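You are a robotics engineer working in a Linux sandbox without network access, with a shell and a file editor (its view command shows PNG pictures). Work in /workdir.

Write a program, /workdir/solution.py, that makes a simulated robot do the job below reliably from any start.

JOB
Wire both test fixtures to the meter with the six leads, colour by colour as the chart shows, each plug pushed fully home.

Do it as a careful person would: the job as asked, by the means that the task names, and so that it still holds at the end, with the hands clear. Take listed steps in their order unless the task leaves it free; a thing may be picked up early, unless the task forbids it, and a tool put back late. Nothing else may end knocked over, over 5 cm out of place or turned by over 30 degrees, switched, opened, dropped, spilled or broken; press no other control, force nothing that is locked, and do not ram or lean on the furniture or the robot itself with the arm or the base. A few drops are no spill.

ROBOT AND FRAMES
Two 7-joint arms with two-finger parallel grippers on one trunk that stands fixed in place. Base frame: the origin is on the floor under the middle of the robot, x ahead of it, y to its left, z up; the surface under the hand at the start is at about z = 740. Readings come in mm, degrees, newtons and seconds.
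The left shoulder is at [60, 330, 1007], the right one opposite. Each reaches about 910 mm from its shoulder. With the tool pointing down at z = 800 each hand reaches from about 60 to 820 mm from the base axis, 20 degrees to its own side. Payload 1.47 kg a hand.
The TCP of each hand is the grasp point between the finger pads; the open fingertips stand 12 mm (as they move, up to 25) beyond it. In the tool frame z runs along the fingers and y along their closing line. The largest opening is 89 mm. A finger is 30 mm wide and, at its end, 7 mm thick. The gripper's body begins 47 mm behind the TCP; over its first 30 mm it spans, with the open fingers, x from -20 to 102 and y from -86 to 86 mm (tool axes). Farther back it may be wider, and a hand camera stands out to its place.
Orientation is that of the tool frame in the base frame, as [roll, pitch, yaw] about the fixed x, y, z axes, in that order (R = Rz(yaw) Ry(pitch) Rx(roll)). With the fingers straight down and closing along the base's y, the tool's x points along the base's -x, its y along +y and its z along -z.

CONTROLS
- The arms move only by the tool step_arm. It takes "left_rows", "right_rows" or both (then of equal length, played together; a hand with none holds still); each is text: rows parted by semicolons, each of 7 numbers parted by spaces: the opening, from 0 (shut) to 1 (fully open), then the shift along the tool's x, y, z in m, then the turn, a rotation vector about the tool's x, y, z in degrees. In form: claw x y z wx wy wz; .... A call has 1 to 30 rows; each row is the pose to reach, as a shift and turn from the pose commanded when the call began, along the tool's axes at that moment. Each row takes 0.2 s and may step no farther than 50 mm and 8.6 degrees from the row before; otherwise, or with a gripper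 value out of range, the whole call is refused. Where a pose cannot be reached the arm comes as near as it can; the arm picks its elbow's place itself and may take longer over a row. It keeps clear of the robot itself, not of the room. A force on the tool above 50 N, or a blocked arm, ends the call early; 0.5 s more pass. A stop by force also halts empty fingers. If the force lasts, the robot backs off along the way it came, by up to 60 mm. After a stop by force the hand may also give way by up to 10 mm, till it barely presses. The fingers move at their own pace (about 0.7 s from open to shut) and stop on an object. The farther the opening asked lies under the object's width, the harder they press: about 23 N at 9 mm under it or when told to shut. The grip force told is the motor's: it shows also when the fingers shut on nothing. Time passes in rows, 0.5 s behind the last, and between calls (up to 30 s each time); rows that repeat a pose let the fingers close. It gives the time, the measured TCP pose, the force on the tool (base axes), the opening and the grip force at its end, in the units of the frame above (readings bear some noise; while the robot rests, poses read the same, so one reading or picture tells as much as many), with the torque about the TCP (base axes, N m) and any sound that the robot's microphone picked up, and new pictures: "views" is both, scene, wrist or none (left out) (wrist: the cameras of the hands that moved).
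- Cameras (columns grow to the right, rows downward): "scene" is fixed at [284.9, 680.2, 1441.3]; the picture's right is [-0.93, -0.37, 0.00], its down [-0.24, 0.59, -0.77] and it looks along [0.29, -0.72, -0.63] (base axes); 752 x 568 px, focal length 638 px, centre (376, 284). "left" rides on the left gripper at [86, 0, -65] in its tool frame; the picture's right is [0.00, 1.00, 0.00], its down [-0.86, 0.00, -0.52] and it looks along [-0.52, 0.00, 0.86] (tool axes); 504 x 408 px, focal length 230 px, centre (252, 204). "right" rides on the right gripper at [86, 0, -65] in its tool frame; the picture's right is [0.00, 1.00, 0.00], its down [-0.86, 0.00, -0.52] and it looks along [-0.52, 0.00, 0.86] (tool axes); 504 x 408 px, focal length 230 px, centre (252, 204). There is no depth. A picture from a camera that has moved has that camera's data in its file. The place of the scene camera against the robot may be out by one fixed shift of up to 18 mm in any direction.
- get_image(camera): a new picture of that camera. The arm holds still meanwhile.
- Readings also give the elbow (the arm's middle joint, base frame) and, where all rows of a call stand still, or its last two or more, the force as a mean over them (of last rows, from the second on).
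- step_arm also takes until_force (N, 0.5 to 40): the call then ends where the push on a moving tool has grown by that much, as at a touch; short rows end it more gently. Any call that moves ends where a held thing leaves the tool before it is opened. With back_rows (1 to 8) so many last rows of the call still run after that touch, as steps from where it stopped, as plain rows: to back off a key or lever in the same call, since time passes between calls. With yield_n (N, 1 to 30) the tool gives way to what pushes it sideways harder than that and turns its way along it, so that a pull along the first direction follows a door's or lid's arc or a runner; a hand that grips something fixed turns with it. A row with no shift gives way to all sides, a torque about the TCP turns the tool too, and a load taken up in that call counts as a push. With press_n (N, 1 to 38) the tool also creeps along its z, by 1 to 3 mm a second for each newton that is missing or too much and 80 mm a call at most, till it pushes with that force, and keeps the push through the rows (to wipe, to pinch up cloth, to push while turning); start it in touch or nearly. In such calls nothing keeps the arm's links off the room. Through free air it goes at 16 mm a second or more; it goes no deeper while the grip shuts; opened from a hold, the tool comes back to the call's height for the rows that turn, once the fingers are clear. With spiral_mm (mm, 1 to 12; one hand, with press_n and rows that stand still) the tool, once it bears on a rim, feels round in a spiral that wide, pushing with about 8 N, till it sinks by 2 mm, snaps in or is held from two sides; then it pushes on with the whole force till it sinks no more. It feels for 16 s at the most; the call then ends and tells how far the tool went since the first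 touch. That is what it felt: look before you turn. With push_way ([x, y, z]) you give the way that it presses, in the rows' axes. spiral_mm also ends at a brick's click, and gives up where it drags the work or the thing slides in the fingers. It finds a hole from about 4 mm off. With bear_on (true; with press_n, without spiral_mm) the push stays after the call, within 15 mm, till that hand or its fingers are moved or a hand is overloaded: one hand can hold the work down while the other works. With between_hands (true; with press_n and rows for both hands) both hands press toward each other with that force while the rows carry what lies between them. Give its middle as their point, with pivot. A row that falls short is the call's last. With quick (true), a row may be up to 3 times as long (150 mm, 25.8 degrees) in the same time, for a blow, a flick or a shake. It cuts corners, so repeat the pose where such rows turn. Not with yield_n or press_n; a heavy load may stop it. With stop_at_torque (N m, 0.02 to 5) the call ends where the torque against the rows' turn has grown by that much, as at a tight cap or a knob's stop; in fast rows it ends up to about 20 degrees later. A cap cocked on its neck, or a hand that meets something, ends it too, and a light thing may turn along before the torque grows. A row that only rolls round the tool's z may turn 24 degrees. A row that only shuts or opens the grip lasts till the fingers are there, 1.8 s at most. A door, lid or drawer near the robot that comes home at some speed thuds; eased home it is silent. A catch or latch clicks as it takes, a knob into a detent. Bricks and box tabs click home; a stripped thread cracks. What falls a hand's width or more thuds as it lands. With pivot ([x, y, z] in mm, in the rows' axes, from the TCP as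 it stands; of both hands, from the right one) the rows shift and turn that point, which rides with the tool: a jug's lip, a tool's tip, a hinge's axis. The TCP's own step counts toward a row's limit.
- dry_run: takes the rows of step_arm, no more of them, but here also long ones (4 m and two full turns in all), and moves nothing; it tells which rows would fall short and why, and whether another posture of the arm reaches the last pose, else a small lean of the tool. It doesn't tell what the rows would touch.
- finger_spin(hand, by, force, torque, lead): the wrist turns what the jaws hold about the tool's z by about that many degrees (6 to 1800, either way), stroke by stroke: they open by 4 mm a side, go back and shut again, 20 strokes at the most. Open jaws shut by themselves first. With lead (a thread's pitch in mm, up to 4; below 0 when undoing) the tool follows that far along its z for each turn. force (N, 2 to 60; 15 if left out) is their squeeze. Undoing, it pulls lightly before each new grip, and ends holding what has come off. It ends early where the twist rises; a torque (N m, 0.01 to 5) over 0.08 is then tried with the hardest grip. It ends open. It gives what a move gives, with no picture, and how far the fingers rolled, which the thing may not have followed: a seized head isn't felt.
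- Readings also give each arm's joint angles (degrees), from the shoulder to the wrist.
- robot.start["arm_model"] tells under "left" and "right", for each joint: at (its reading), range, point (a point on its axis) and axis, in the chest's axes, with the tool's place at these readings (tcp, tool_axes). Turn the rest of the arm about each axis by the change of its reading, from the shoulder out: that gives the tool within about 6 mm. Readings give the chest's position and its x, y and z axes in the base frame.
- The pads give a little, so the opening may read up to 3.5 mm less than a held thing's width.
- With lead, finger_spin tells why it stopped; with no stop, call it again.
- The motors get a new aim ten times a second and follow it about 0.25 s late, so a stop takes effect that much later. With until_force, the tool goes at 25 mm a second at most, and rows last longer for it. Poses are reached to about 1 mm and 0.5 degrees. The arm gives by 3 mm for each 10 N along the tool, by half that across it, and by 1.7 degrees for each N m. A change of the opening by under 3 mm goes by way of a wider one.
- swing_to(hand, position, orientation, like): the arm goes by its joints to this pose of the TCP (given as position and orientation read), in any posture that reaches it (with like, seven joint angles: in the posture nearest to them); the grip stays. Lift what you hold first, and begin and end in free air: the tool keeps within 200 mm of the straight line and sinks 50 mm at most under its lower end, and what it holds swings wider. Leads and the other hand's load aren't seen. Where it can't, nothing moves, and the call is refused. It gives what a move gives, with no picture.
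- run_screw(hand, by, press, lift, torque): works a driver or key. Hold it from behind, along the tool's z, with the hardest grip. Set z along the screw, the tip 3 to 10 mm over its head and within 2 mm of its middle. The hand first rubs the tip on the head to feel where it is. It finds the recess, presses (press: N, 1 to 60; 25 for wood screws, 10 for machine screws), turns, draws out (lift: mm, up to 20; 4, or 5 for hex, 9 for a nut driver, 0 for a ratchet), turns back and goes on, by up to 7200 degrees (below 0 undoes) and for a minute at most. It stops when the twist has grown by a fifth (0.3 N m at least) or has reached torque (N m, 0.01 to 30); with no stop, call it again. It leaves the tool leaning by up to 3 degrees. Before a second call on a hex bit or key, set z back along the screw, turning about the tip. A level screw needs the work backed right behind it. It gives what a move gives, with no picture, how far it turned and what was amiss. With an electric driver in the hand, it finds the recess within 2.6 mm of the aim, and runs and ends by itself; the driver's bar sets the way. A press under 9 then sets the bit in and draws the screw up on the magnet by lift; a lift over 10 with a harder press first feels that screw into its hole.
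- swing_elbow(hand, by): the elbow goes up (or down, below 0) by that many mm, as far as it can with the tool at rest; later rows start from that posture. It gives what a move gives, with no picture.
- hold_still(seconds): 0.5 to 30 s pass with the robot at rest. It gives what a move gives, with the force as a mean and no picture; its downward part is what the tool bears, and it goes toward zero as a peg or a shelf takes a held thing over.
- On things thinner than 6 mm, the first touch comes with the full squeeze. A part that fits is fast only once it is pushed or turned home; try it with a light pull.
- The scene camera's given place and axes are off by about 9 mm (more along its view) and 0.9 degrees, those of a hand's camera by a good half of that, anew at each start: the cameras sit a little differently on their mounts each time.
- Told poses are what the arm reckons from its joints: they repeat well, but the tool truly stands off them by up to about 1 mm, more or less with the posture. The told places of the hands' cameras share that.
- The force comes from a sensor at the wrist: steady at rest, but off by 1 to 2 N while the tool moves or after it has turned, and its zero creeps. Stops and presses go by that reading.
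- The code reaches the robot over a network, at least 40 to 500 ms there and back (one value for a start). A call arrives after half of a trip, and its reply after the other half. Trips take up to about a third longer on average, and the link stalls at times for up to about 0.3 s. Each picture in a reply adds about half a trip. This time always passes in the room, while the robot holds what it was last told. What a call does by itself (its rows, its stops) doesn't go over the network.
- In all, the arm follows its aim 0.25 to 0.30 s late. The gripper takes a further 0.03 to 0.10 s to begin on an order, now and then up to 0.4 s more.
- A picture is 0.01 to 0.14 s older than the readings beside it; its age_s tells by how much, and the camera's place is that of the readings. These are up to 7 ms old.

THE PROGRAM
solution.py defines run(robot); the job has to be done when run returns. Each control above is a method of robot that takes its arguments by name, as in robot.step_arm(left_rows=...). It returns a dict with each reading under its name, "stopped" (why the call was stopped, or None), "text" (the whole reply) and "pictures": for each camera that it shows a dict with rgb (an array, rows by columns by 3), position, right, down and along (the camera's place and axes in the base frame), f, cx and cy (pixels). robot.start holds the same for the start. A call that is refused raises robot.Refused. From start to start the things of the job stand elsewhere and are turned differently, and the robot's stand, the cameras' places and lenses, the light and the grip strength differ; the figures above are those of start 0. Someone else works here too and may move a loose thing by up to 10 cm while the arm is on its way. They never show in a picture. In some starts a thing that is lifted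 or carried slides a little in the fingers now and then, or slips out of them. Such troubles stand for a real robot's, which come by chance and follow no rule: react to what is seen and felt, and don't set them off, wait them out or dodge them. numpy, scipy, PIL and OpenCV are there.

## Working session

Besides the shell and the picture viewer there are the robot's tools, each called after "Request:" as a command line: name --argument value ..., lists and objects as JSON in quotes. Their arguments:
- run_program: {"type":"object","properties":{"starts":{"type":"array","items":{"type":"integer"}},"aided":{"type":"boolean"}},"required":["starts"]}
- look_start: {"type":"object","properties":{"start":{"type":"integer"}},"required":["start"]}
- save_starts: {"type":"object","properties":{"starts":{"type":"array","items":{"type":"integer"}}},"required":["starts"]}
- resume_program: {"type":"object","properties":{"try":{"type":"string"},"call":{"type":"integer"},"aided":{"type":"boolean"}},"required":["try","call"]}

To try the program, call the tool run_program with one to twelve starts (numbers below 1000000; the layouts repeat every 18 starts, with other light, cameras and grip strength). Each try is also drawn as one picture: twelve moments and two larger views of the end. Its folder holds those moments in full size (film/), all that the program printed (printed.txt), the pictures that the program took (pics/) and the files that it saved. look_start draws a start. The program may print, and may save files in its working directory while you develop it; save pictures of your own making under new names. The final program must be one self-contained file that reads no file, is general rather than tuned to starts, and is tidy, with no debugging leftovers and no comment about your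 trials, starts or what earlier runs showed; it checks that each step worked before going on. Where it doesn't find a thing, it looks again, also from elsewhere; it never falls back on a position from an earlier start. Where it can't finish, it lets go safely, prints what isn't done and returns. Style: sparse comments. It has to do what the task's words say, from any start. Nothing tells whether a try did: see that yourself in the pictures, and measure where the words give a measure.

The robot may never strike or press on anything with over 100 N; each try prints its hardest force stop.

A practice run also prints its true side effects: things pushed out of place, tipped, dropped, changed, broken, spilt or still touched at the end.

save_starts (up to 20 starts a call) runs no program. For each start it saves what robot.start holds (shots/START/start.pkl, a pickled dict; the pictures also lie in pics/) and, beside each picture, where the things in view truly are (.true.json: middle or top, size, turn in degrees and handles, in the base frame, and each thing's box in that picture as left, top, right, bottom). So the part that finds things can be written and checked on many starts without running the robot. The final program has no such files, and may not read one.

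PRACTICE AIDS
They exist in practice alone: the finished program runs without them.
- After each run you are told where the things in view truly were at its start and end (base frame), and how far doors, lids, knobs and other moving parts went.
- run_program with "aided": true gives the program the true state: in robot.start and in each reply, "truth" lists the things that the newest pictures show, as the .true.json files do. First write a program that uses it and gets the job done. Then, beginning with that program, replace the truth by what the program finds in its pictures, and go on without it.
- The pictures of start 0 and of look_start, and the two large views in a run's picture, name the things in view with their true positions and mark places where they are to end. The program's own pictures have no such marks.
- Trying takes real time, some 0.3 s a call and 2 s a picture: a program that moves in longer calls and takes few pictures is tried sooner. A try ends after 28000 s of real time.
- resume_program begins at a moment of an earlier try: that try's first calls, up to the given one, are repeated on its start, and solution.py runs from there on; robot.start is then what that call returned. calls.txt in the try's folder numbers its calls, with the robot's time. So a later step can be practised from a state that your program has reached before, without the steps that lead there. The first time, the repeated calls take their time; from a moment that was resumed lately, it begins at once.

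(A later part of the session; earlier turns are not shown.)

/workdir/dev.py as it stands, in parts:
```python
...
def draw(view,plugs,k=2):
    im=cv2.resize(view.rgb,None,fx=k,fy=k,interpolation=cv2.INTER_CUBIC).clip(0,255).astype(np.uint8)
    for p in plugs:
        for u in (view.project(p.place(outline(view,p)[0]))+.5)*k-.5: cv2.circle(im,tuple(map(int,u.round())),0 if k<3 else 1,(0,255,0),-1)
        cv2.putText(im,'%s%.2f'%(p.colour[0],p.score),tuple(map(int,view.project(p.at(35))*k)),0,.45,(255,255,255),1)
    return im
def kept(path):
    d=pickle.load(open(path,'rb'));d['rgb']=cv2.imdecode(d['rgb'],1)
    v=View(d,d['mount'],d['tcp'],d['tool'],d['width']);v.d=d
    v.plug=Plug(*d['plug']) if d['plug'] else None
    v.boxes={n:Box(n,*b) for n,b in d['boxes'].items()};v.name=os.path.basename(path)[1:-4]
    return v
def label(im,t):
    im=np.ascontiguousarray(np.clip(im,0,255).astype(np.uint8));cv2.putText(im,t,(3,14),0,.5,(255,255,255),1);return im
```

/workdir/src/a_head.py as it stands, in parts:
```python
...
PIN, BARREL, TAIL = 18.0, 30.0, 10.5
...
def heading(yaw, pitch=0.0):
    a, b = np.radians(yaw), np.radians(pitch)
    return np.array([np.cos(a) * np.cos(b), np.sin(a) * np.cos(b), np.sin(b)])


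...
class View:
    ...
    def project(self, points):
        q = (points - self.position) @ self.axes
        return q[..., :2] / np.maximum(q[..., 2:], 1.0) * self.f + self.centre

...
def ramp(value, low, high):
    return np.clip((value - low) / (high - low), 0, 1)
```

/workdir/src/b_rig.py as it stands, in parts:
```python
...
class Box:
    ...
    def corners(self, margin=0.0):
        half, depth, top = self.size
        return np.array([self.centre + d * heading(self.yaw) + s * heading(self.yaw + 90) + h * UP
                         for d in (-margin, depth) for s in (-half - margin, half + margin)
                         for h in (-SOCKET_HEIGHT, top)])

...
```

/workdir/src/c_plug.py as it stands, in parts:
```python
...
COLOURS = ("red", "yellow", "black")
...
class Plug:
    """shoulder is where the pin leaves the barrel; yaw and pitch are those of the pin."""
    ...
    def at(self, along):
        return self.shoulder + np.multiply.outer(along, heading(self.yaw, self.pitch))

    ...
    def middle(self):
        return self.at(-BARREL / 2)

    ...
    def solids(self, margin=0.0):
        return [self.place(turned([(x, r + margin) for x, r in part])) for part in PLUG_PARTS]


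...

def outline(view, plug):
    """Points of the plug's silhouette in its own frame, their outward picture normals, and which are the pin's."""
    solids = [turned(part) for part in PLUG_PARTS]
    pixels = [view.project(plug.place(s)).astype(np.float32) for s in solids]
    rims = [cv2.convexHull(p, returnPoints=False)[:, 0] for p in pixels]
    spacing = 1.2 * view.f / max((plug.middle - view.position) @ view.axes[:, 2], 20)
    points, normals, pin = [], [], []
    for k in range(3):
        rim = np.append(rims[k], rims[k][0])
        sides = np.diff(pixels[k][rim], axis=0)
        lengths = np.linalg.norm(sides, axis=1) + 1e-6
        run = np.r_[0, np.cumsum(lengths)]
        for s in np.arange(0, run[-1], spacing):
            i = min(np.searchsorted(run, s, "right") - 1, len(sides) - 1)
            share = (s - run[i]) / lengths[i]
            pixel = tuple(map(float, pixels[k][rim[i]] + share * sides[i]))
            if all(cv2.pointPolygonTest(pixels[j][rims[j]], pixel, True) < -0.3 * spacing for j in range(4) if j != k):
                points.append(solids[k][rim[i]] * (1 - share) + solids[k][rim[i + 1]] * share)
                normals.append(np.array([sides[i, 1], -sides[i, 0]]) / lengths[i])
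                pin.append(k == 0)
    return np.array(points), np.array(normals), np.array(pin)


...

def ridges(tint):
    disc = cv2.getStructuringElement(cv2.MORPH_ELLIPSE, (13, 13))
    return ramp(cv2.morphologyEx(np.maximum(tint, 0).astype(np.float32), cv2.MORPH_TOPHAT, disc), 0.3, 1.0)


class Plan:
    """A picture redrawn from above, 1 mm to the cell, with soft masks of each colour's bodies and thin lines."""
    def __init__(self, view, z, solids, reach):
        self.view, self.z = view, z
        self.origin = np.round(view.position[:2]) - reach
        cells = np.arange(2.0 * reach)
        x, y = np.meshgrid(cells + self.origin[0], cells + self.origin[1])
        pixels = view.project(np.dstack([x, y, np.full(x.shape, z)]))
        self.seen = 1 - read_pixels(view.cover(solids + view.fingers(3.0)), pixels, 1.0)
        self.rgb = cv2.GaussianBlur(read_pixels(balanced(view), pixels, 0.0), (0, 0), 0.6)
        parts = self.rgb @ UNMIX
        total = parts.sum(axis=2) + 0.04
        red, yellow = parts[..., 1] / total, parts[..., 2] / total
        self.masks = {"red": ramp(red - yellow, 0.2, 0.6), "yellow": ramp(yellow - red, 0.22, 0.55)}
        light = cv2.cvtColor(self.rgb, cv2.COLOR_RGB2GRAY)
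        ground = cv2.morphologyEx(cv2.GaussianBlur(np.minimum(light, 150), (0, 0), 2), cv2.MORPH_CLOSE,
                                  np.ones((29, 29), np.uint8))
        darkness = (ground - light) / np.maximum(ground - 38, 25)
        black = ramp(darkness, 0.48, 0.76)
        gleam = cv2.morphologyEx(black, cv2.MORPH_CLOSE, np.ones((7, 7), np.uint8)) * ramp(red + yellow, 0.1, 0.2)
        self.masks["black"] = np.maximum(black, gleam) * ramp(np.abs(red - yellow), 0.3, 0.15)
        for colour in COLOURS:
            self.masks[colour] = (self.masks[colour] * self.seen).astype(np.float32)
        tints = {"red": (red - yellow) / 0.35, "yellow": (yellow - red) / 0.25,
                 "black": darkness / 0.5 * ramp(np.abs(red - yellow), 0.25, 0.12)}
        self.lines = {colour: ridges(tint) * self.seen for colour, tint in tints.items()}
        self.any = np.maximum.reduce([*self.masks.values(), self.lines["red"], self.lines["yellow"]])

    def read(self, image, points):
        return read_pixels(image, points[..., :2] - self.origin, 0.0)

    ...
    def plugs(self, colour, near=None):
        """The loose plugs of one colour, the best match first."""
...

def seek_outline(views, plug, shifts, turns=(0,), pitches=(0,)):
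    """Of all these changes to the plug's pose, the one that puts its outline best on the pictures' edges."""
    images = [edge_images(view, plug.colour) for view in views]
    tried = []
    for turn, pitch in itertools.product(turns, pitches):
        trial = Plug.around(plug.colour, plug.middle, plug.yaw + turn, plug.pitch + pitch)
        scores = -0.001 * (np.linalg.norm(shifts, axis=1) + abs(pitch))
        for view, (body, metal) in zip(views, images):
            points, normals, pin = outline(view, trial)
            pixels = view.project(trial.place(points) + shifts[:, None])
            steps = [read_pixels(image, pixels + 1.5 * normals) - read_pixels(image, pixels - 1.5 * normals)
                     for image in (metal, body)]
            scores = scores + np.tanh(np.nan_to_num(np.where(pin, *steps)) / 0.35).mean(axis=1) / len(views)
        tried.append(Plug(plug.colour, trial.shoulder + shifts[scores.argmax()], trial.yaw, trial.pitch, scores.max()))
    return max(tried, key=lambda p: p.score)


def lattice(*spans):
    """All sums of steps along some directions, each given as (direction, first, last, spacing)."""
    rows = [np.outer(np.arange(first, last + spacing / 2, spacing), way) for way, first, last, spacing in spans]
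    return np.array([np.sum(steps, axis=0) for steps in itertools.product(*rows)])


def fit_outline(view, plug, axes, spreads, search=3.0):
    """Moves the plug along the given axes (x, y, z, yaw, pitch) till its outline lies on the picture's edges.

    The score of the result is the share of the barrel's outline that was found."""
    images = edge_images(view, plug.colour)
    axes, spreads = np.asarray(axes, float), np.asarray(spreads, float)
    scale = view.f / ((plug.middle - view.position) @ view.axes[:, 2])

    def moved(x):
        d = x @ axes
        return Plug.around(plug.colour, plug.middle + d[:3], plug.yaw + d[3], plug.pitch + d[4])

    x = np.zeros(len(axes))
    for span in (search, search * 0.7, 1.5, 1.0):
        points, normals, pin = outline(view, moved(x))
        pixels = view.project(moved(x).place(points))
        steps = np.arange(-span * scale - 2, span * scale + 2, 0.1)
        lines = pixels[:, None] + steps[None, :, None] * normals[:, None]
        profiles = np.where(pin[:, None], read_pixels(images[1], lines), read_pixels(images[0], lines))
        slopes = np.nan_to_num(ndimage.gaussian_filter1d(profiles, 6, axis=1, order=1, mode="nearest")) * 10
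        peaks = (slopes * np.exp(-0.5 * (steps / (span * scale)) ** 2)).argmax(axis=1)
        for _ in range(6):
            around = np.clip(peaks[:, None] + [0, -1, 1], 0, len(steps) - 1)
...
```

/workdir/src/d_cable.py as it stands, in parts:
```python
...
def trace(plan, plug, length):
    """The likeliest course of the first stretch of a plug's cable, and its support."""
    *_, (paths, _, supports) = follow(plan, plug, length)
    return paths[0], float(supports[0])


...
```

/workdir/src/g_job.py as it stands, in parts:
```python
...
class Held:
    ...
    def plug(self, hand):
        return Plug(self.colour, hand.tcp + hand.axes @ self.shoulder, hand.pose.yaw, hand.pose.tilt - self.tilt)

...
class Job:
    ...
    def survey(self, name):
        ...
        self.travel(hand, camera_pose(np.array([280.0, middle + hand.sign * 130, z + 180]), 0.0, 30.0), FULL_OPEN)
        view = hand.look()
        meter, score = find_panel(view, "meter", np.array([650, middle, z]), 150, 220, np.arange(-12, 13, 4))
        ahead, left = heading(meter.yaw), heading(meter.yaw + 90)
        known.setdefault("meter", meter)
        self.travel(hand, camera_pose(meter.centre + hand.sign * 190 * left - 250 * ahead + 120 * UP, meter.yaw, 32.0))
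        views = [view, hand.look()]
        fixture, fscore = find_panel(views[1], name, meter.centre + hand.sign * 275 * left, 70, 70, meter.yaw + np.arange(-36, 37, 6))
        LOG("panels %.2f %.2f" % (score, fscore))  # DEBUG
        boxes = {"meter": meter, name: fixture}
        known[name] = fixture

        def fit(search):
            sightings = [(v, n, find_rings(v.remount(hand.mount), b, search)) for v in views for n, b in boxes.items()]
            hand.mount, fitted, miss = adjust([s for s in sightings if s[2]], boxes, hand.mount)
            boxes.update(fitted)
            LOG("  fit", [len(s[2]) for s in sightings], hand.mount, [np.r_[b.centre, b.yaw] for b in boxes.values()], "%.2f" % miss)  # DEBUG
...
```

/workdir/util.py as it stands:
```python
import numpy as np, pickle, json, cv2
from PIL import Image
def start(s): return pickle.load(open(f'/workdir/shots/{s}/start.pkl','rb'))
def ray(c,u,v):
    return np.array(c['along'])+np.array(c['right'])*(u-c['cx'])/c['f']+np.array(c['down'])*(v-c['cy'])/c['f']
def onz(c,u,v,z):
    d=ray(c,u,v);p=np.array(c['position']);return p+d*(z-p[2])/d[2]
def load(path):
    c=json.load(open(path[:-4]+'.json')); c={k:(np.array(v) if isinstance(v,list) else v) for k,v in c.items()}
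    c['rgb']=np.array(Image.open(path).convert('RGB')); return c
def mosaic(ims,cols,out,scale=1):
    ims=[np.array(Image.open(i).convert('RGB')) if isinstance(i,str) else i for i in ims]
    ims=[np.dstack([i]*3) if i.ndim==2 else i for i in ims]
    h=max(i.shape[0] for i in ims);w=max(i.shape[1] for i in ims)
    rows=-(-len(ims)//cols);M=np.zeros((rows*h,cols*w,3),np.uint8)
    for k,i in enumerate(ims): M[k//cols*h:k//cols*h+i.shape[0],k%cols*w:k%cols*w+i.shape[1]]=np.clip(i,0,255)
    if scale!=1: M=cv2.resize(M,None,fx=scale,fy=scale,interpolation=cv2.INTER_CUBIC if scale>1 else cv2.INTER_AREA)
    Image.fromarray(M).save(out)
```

View /workdir/tmp/a.png

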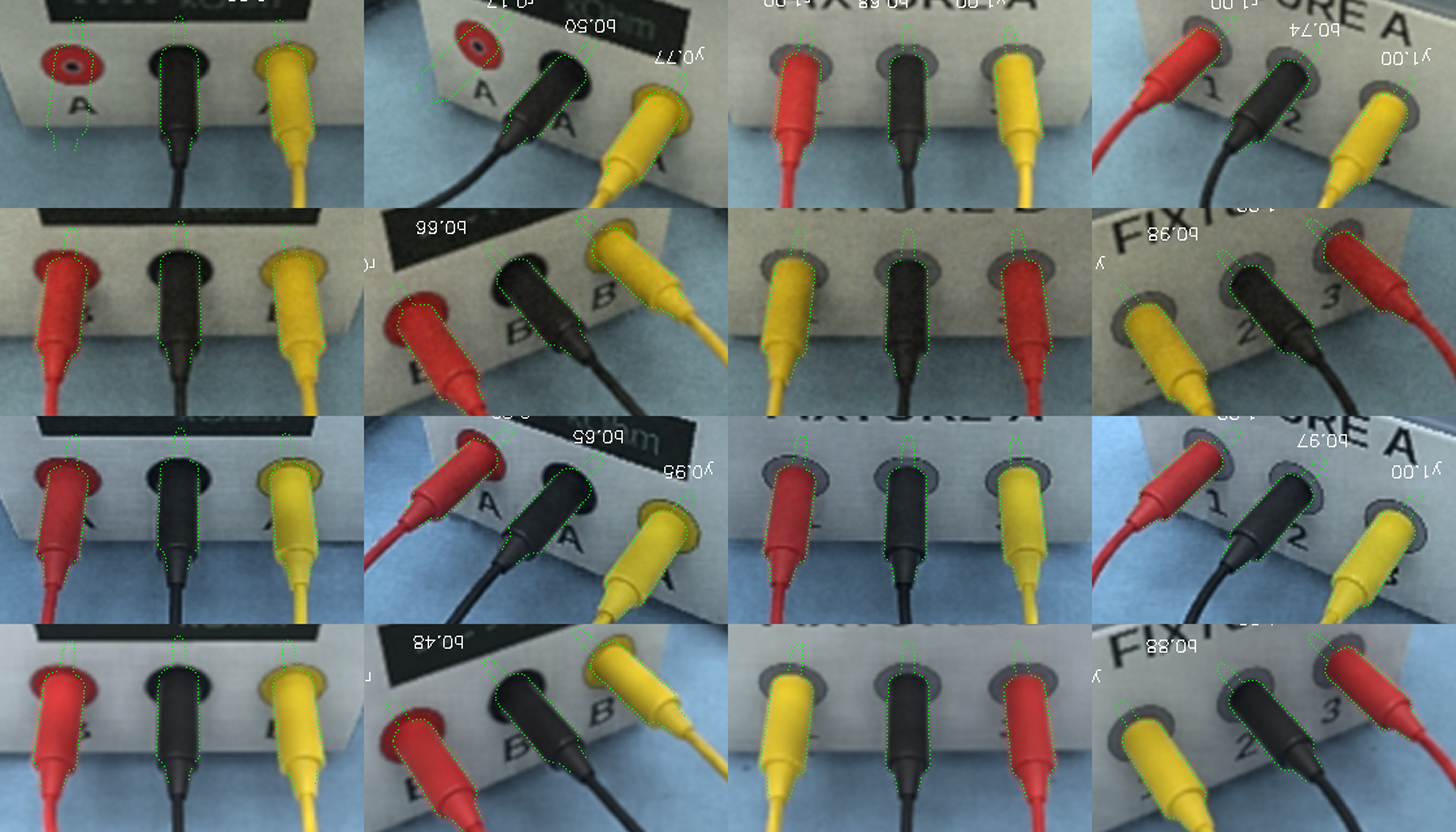

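```bash
cd /workdir && python3 - <<'E'
p='src/c_plug.py';s=open(p).read()
s=s.replace('''def outline(view, plug):
    """Points of the plug's silhouette in its own frame, their outward picture normals, and which are the pin's."""''','''def outline(view, plug, front=PIN):
    """The plug's silhouette up to front: points in its own frame, outward picture normals, and which are the pin's."""''')
s=s.replace('''    return np.array(points), np.array(normals), np.array(pin)
''','''    keep = np.array(points)[:, 0] <= front
    return np.array(points)[keep], np.array(normals)[keep], np.array(pin)[keep]
''')
s=s.replace("turns=(0,), pitches=(0,)):","turns=(0,), pitches=(0,), front=PIN):").replace("outline(view, trial)","outline(view, trial, front)")
s=s.replace("def fit_outline(view, plug, axes, spreads, search=3.0):","def fit_outline(view, plug, axes, spreads, search, front=PIN):").replace("outline(view, moved(x))","outline(view, moved(x), front)")
s=s.replace("np.tanh(np.nan_to_num(np.where(pin, *steps)) / 0.35)","np.tanh(np.nan_to_num(np.where(pin, 2 * steps[0], steps[1])))")
open(p,'w').write(s)
E
cat > t12.py <<'E'
from dev import *
ims=[]
for f in sorted(glob.glob('runs/008_start9/v*check.pkl')+glob.glob('runs/008_start14/v*check.pkl'))[::2]:
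    v=kept(f);S=[Plug(*e) for e in v.d['extra']];R=[];o=[]
    for p in S:
        a=heading(p.yaw);q=seek_outline([v],p,lattice((a,-16,3,.5),(heading(p.yaw+90),-1,1,.5)),front=-15)
        o.append('%s %.1f (%.2f)'%(p.colour[0],(q.shoulder-p.shoulder)@a,q.score))
    print(v.name,' | '.join(o))
for run,ns in (('14',(188,234,242,257,281,312,342)),('9',(120,135,150,180,210)),('5',(110,))):
  for n in ns:
    a=kept(f'runs/008_start{run}/v{n}_over.pkl');v=kept(f'runs/008_start{run}/v{n+2}_hover.pkl');p=v.plug;t=time.time()
    up=(v.position-p.middle);up/=up[2];ah,le=heading(p.yaw),heading(p.yaw+90)
    q=seek_outline([a,v],p,lattice((up,0,36,2),(ah,-9,9,1.5),(le,-2,2,1)),range(-16,17,8),range(-40,41,10))
    q=seek_outline([a,v],q,lattice((up,-2,2,.5),(ah,-1.5,1.5,.5),(le,-1,1,.5)),range(-4,5,2),range(-6,7,2))
    T=min([t for t in v.d['truth'] if t['name']==p.colour+' plug'],key=lambda t:np.linalg.norm(t['centre']-p.middle))
    print(run,n,q.at(-9.5)-T['centre'],'z %.1f pitch %.0f yawerr %.0f score %.2f'%(q.middle[2]-p.middle[2],q.pitch,(q.yaw-T['yaw'])%180-90,q.score),'true',T['centre'][2],T['tilt'],'t %.1f'%(time.time()-t))
    c=v.project(q.middle).astype(int)*3
    ims.append(draw(v,[q],3)[c[1]-110:c[1]+110,c[0]-90:c[0]+90][::-1,::-1]*1.2)
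mosaic(ims,7,'tmp/a.png',1)
E
python3 t12.py
```

```text
357_check r 2.0 (0.01) | b 1.5 (0.55) | y 0.0 (0.65)
361_check r 1.0 (0.50) | b 1.5 (0.46) | y -0.0 (0.61)
368_check r 0.5 (0.50) | b 1.5 (0.54) | y 0.0 (0.63)
372_check y 0.5 (0.66) | b 1.5 (0.52) | r 0.0 (0.51)
354_check r 0.5 (0.47) | b 1.5 (0.50) | y 0.0 (0.60)
358_check r 0.0 (0.49) | b 1.0 (0.49) | y 0.5 (0.63)
365_check r 0.5 (0.48) | b 1.5 (0.47) | y 0.0 (0.59)
369_check y 0.0 (0.63) | b 1.5 (0.48) | r -0.5 (0.50)
14 188 [1.6 2.  3.2] z 8.0 pitch -46 yawerr 0 score 0.59 true 747.0 90 t 1.1
14 234 [1.7 1.8 0.4] z 7.5 pitch -36 yawerr 1 score 0.53 true 750.0 73 t 1.0
14 242 [ 0.7  1.3 -1.9] z 1.0 pitch -22 yawerr -2 score 0.55 true 747.0 87 t 1.1
14 257 [-0.2  1.3 -0.1] z 3.0 pitch -24 yawerr -1 score 0.53 true 747.0 85 t 1.1
14 281 [2.9 2.6 1.7] z 6.5 pitch -46 yawerr -3 score 0.55 true 747.0 89 t 1.1
14 312 [-0.4  0.6 -2.1] z -1.0 pitch -2 yawerr 1 score 0.48 true 747.0 90 t 1.3
14 342 [-0.4  1.1 -2.6] z -1.5 pitch -2 yawerr 1 score 0.47 true 747.0 90 t 1.3
9 120 [-1.3  0.6  1.2] z 2.5 pitch -4 yawerr 2 score 0.55 true 747.0 90 t 1.4
9 135 [-0.1 -1.4 -1.1] z 0.0 pitch -2 yawerr 0 score 0.45 true 747.0 90 t 1.5
9 150 [-5.4 -0.6 14.6] z 15.5 pitch 0 yawerr -6 score 0.37 true 747.0 88 t 1.2
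9 180 [-5.6  1.3 11.1] z 16.0 pitch -46 yawerr -2 score 0.65 true 747.0 90 t 1.0
9 210 [-0.5 -1.  -1.1] z 0.0 pitch -2 yawerr 0 score 0.43 true 747.0 89 t 1.4
5 110 [-36.7  13.5   0.5] z 1.5 pitch 0 yawerr 2 score 0.47 true 747.0 90 t 1.7
```

View /workdir/tmp/a.png

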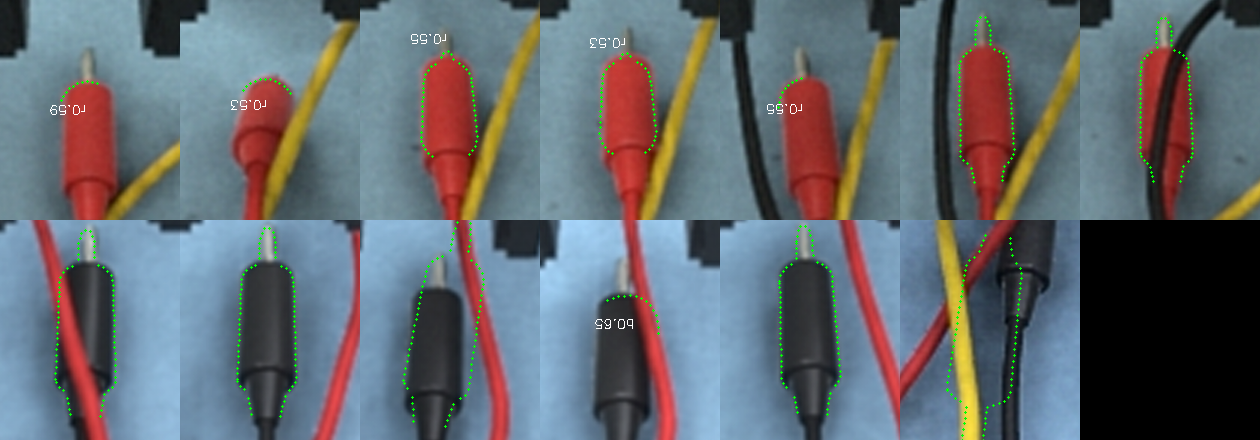

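```bash
cd /workdir && cat > reg.py <<'E'
from dev import *
# reg.py glob tag : detector against truth
def plan_of(v,boxes,reach):
    S=[Plug(*e) for e in v.d['extra'] or []]
    return Plan(v,v.d['table']+6.3,[b.corners(4) for b in boxes.values()]+[s for p in S for s in p.solids(2.5)[1:3]],reach),S
if __name__=='__main__':
  ims=[];good=[]
  for run in sorted(glob.glob('runs/'+sys.argv[1])):
    V=[kept(f) for f in sorted(glob.glob(run+f'/v*_{sys.argv[2]}.pkl'))];boxes={}
    for v in V: boxes.update(v.boxes)
    for v in V:
        hov=sys.argv[2]=='hover';P,S=plan_of(v,boxes,190 if hov else 380)
        L=P.plugs(v.plug.colour,v.tcp+24*v.tool[:,2])[:1] if hov else [p for c in COLOURS for p in P.plugs(c)]
        if hov and not L: print(run,v.name,'none')
        for p in L:
            sup=trace(P,p,100)[1]
            T=[t for t in v.d['truth'] if t['name']==p.colour+' plug' and t['centre'][2]<770 and np.linalg.norm(t['centre']-p.at(-9.5))<6]
            if T: good.append((p.score,sup))
            elif p.colour=='red' and p.middle[1]<boxes['meter'].centre[1] and p.score>.65: pass
            elif hov or p.score+sup>1.15:
                print(run[-7:],v.name,p.colour,'%.2f %.2f'%(p.score,sup),p.middle[:2]-v.position[:2])
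                c=(p.middle[:2]-P.origin).astype(int)+60;f=lambda im:np.swapaxes(np.pad(im,((60,60),(60,60),(0,0)))[c[0]-60:c[0]+60,c[1]-40:c[1]+40],0,1).swapaxes(0,1)
                g=lambda im:f(np.swapaxes(im,0,1))[::-1,::-1]
                ims.append(label(np.hstack([g(P.rgb),g(np.dstack([P.masks[k] for k in COLOURS])*255+(1-P.seen[...,None])*70)]),v.name[:3]+p.colour[0]))
  good=np.array(good);print(len(good),'true: score',np.percentile(good[:,0],[0,2,10,50])*100,'support',np.percentile(good[:,1],[0,2,10,50])*100,'sum',np.sort(good.sum(1))[:8]*100)
  if ims: mosaic(ims[:40],5,'tmp/a.png',1.7)
E
python3 reg.py '008*' hover
```

```text
_start5 112_hover black 0.69 0.63 [80.9 -4.1]
_start5 142_hover black 0.68 0.93 [93.   2.1]
_start5 172_hover black 0.73 0.93 [100.5   1.2]
_start5 202_hover black 0.71 0.44 [88.5 35.1]
_start5 217_hover black 0.59 0.51 [66.7 43.4]
53 true: score [58.6 67.6 72.7 95. ] support [70.  77.5 79.3 86.8] sum [142.8 144.3 155.  156.7 158.5 158.9 159.  159.9]
```

View /workdir/tmp/a.png

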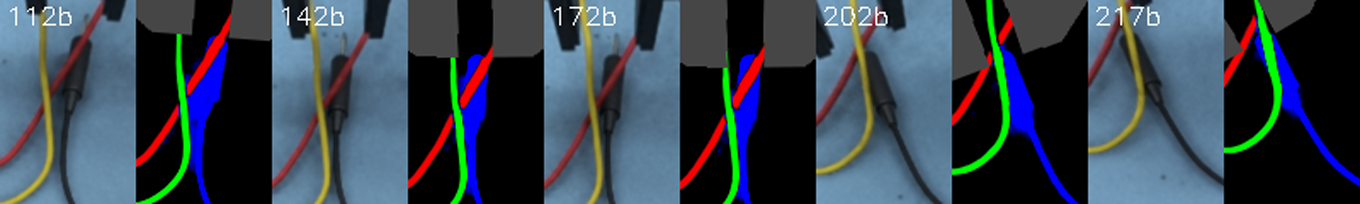

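```bash
cd /workdir && python3 - <<'E'
p='src/c_plug.py';s=open(p).read()
a=s.index("        light = cv2.cvtColor");b=s.index("        for colour in COLOURS:\n            self.masks")
s=s[:a]+'''        darkness = np.maximum(dips(np.minimum(cv2.cvtColor(self.rgb, cv2.COLOR_RGB2GRAY), 150), 38, 25) - 0.05,
                              dips(np.maximum(self.rgb[..., 2] - 0.8 * self.rgb[..., 0], 10), 15, 40))
        self.masks["black"] = ramp(darkness, 0.52, 0.78) * ramp(np.abs(red - yellow), 0.3, 0.15)
        self.masks["black"] *= ramp(self.rgb[..., 0], 125, 100)
'''+s[b:]
s=s.replace('''def ridges(''','''def dips(image, bottom, least):
    """How far each cell has sunk from its surroundings toward the bottom value, as a share."""
    ground = cv2.morphologyEx(cv2.GaussianBlur(image, (0, 0), 2), cv2.MORPH_CLOSE, np.ones((29, 29), np.uint8))
    return (ground - image) / np.maximum(ground - bottom, least)


def ridges(''')
s=s.replace('''"black": darkness / 0.5 * ramp(np.abs(red - yellow), 0.25, 0.12)}''','''"black": darkness / 0.55 * ramp(np.abs(red - yellow), 0.25, 0.12) * ramp(self.rgb[..., 0], 125, 100)}''')
open(p,'w').write(s)
E
python3 reg.py '008*' hover; python3 reg.py '008*' over
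```

```text
_start5 112_hover black 0.69 0.62 [80.9 -4.1]
_start5 157_hover black 0.64 0.92 [92.4  0.9]
_start5 172_hover black 0.69 0.93 [100.5   1.2]
_start5 202_hover black 0.69 0.45 [88.5 35.1]
_start5 217_hover black 0.59 0.84 [79.7 48.4]
53 true: score [54.7 63.2 72.2 95.4] support [71.5 75.8 79.4 86.5] sum [139.1 140.6 154.  155.5 156.8 157.8 159.3 159.9]
start14 028_over black 0.45 0.76 [ 241.3 -325.4]
start14 044_over black 0.48 0.72 [ 167.8 -336.3]
start14 044_over black 0.46 0.73 [ 242.8 -325.3]
start14 060_over black 0.51 0.66 [ 170.4 -325.2]
start14 060_over black 0.47 0.75 [ 244.4 -325.2]
start14 075_over yellow 0.43 0.98 [ 40.7 -50. ]
start14 107_over black 0.47 0.78 [ 249.1 -338.6]
start14 123_over black 0.47 0.72 [ 242.6 -327.2]
start14 123_over black 0.47 0.74 [ 168.6 -339.2]
start14 156_over black 0.52 0.86 [  96.2 -304.3]
start14 172_over black 0.52 0.85 [  94.3 -303.8]
start14 218_over black 0.49 0.83 [  88.7 -305.7]
start14 234_over black 0.51 0.82 [  88.8 -308.6]
start14 242_over black 0.52 0.85 [  89.6 -305.4]
start14 257_over black 0.49 0.85 [  89.9 -306.4]
start14 281_over black 0.52 0.85 [  92. -306.]
start14 289_over black 0.49 0.83 [  88.9 -305.5]
start14 312_over black 0.47 0.83 [  89.  -306.9]
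start14 327_over black 0.48 0.85 [  86.5 -307.8]
start14 342_over black 0.46 0.86 [  87.4 -307.7]
start14 365_over black 0.52 0.85 [  96.4 -303.3]
start14 376_over black 0.54 0.87 [ 90.7 -19.3]
start14 376_over black 0.51 0.73 [ 240.7 -326.3]
start14 376_over black 0.48 0.67 [ 175.7 -326.3]
_start5 028_over black 0.48 0.76 [ 167.8 -347.7]
_start5 044_over black 0.48 0.74 [ 172.2 -348.1]
_start5 044_over black 0.46 0.75 [ 245.2 -335.1]
_start5 044_over black 0.42 0.80 [ 164.2 -384.1]
_start5 060_over black 0.47 0.75 [ 171.4 -348.5]
_start5 060_over black 0.46 0.72 [ 243.4 -335.5]
_start5 076_over red 0.52 0.92 [  53.9 -134.9]
_start5 076_over black 0.46 0.71 [ 176.9 -332.9]
_start5 076_over black 0.41 0.80 [ 163.9 -382.9]
_start5 092_over black 0.49 0.75 [ 171.2 -344.8]
_start5 092_over black 0.47 0.73 [ 242.2 -332.8]
_start5 092_over black 0.43 0.79 [ 162.2 -378.8]
_start5 108_over red 0.61 0.97 [104.3 -27.4]
_start5 108_over black 0.55 0.62 [ 77.3 -19.4]
_start5 108_over black 0.46 0.73 [ 244.3 -334.4]
_start5 108_over black 0.40 0.80 [ 164.3 -384.4]
_start5 110_over red 0.61 0.92 [  85.  -147.1]
_start5 110_over black 0.59 0.93 [  76.  -149.1]
_start5 125_over red 0.57 0.97 [107.  -27.1]
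_start5 125_over black 0.47 0.74 [ 169.  -334.1]
_start5 125_over black 0.46 0.70 [ 243.  -334.1]
_start5 125_over black 0.40 0.80 [ 162.  -379.1]
_start5 140_over red 0.57 0.93 [106.8 -22.7]
_start5 140_over black 0.49 0.73 [ 168.8 -335.7]
_start5 155_over red 0.58 0.93 [107.5 -21.3]
_start5 155_over black 0.46 0.72 [ 241.5 -333.3]
_start5 170_over red 0.59 0.93 [107.1 -22.1]
_start5 170_over black 0.47 0.79 [ 249.1 -346.1]
_start5 170_over black 0.47 0.75 [ 171.1 -347.1]
_start5 185_over yellow 0.62 0.99 [ 82.7 -16.9]
_start5 185_over black 0.46 0.74 [ 172.7 -345.9]
_start5 185_over black 0.45 0.77 [ 250.7 -344.9]
_start5 200_over yellow 0.60 0.97 [ 64.4 -20.1]
_start5 200_over black 0.46 0.75 [ 169.4 -346.1]
_start5 200_over black 0.45 0.82 [ 248.4 -346.1]
_start5 200_over black 0.40 0.80 [ 161.4 -383.1]
_start5 215_over yellow 0.57 0.97 [ 68.5 -21. ]
_start5 215_over black 0.47 0.76 [ 249.5 -346. ]
_start5 215_over black 0.45 0.71 [ 178.5 -334. ]
_start5 245_over black 0.45 0.75 [ 170.9 -345.8]
_start5 262_over red 0.48 0.76 [ 105.1 -276.3]
_start5 278_over red 0.48 0.77 [ 105.9 -276.8]
_start5 278_over red 0.48 0.98 [  69.9 -276.8]
_start5 294_over red 0.48 0.77 [ 110.5 -272.5]
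_start5 294_over red 0.47 0.96 [  70.5 -273.5]
_start5 310_over red 0.48 0.74 [ 108.4 -275.3]
_start5 310_over red 0.48 0.97 [  73.4 -275.3]
_start5 326_over red 0.47 0.74 [ 107.2 -276. ]
_start5 326_over red 0.47 0.97 [  70.2 -277. ]
_start5 341_over red 0.49 0.74 [ 106.7 -275.5]
_start5 341_over red 0.48 0.97 [  70.7 -276.5]
_start5 362_over red 0.50 0.97 [  72.3 -274.4]
_start5 362_over red 0.49 0.77 [ 110.3 -273.4]
_start9 028_over black 0.49 0.75 [ 177.5 -343.2]
_start9 048_over black 0.46 0.69 [ 250.9 -339.6]
_start9 048_over black 0.45 0.72 [ 188.9 -339.6]
_start9 064_over black 0.46 0.80 [ 177.3 -354.6]
_start9 089_over black 0.48 0.73 [ 178.9 -343.4]
_start9 104_over black 0.46 0.75 [ 177.8 -342.2]
_start9 104_over black 0.44 0.71 [ 190.8 -341.2]
_start9 120_over red 0.59 0.98 [ 98.1 -62.8]
_start9 120_over black 0.46 0.72 [ 178.1 -343.8]
_start9 135_over black 0.46 0.73 [ 184.5 -344.6]
_start9 150_over black 0.46 0.72 [ 191.1 -342. ]
_start9 165_over red 0.64 0.97 [108.9 -81.6]
_start9 165_over black 0.48 0.74 [ 177.9 -342.6]
_start9 180_over red 0.62 0.98 [110.6 -83.5]
_start9 180_over black 0.48 0.79 [ 176.6 -354.5]
_start9 195_over red 0.60 0.96 [112.8 -86.8]
_start9 195_over black 0.47 0.75 [ 178.8 -343.8]
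_start9 210_over black 0.46 0.81 [ 176.  -355.7]
_start9 241_over black 0.50 0.66 [ 250.7 -342. ]
_start9 241_over black 0.49 0.74 [ 177.7 -342. ]
_start9 322_over yellow 0.55 0.99 [ 56.9 -80.8]
_start9 373_over yellow 0.46 0.69 [ 95.6 274.4]
252 true: score [45.6 50.7 66.7 87.1] support [43.8 44.  66.7 92.9] sum [90.4 91.2 93.1 93.1 94.1 97.6 98.4 98.5]
```

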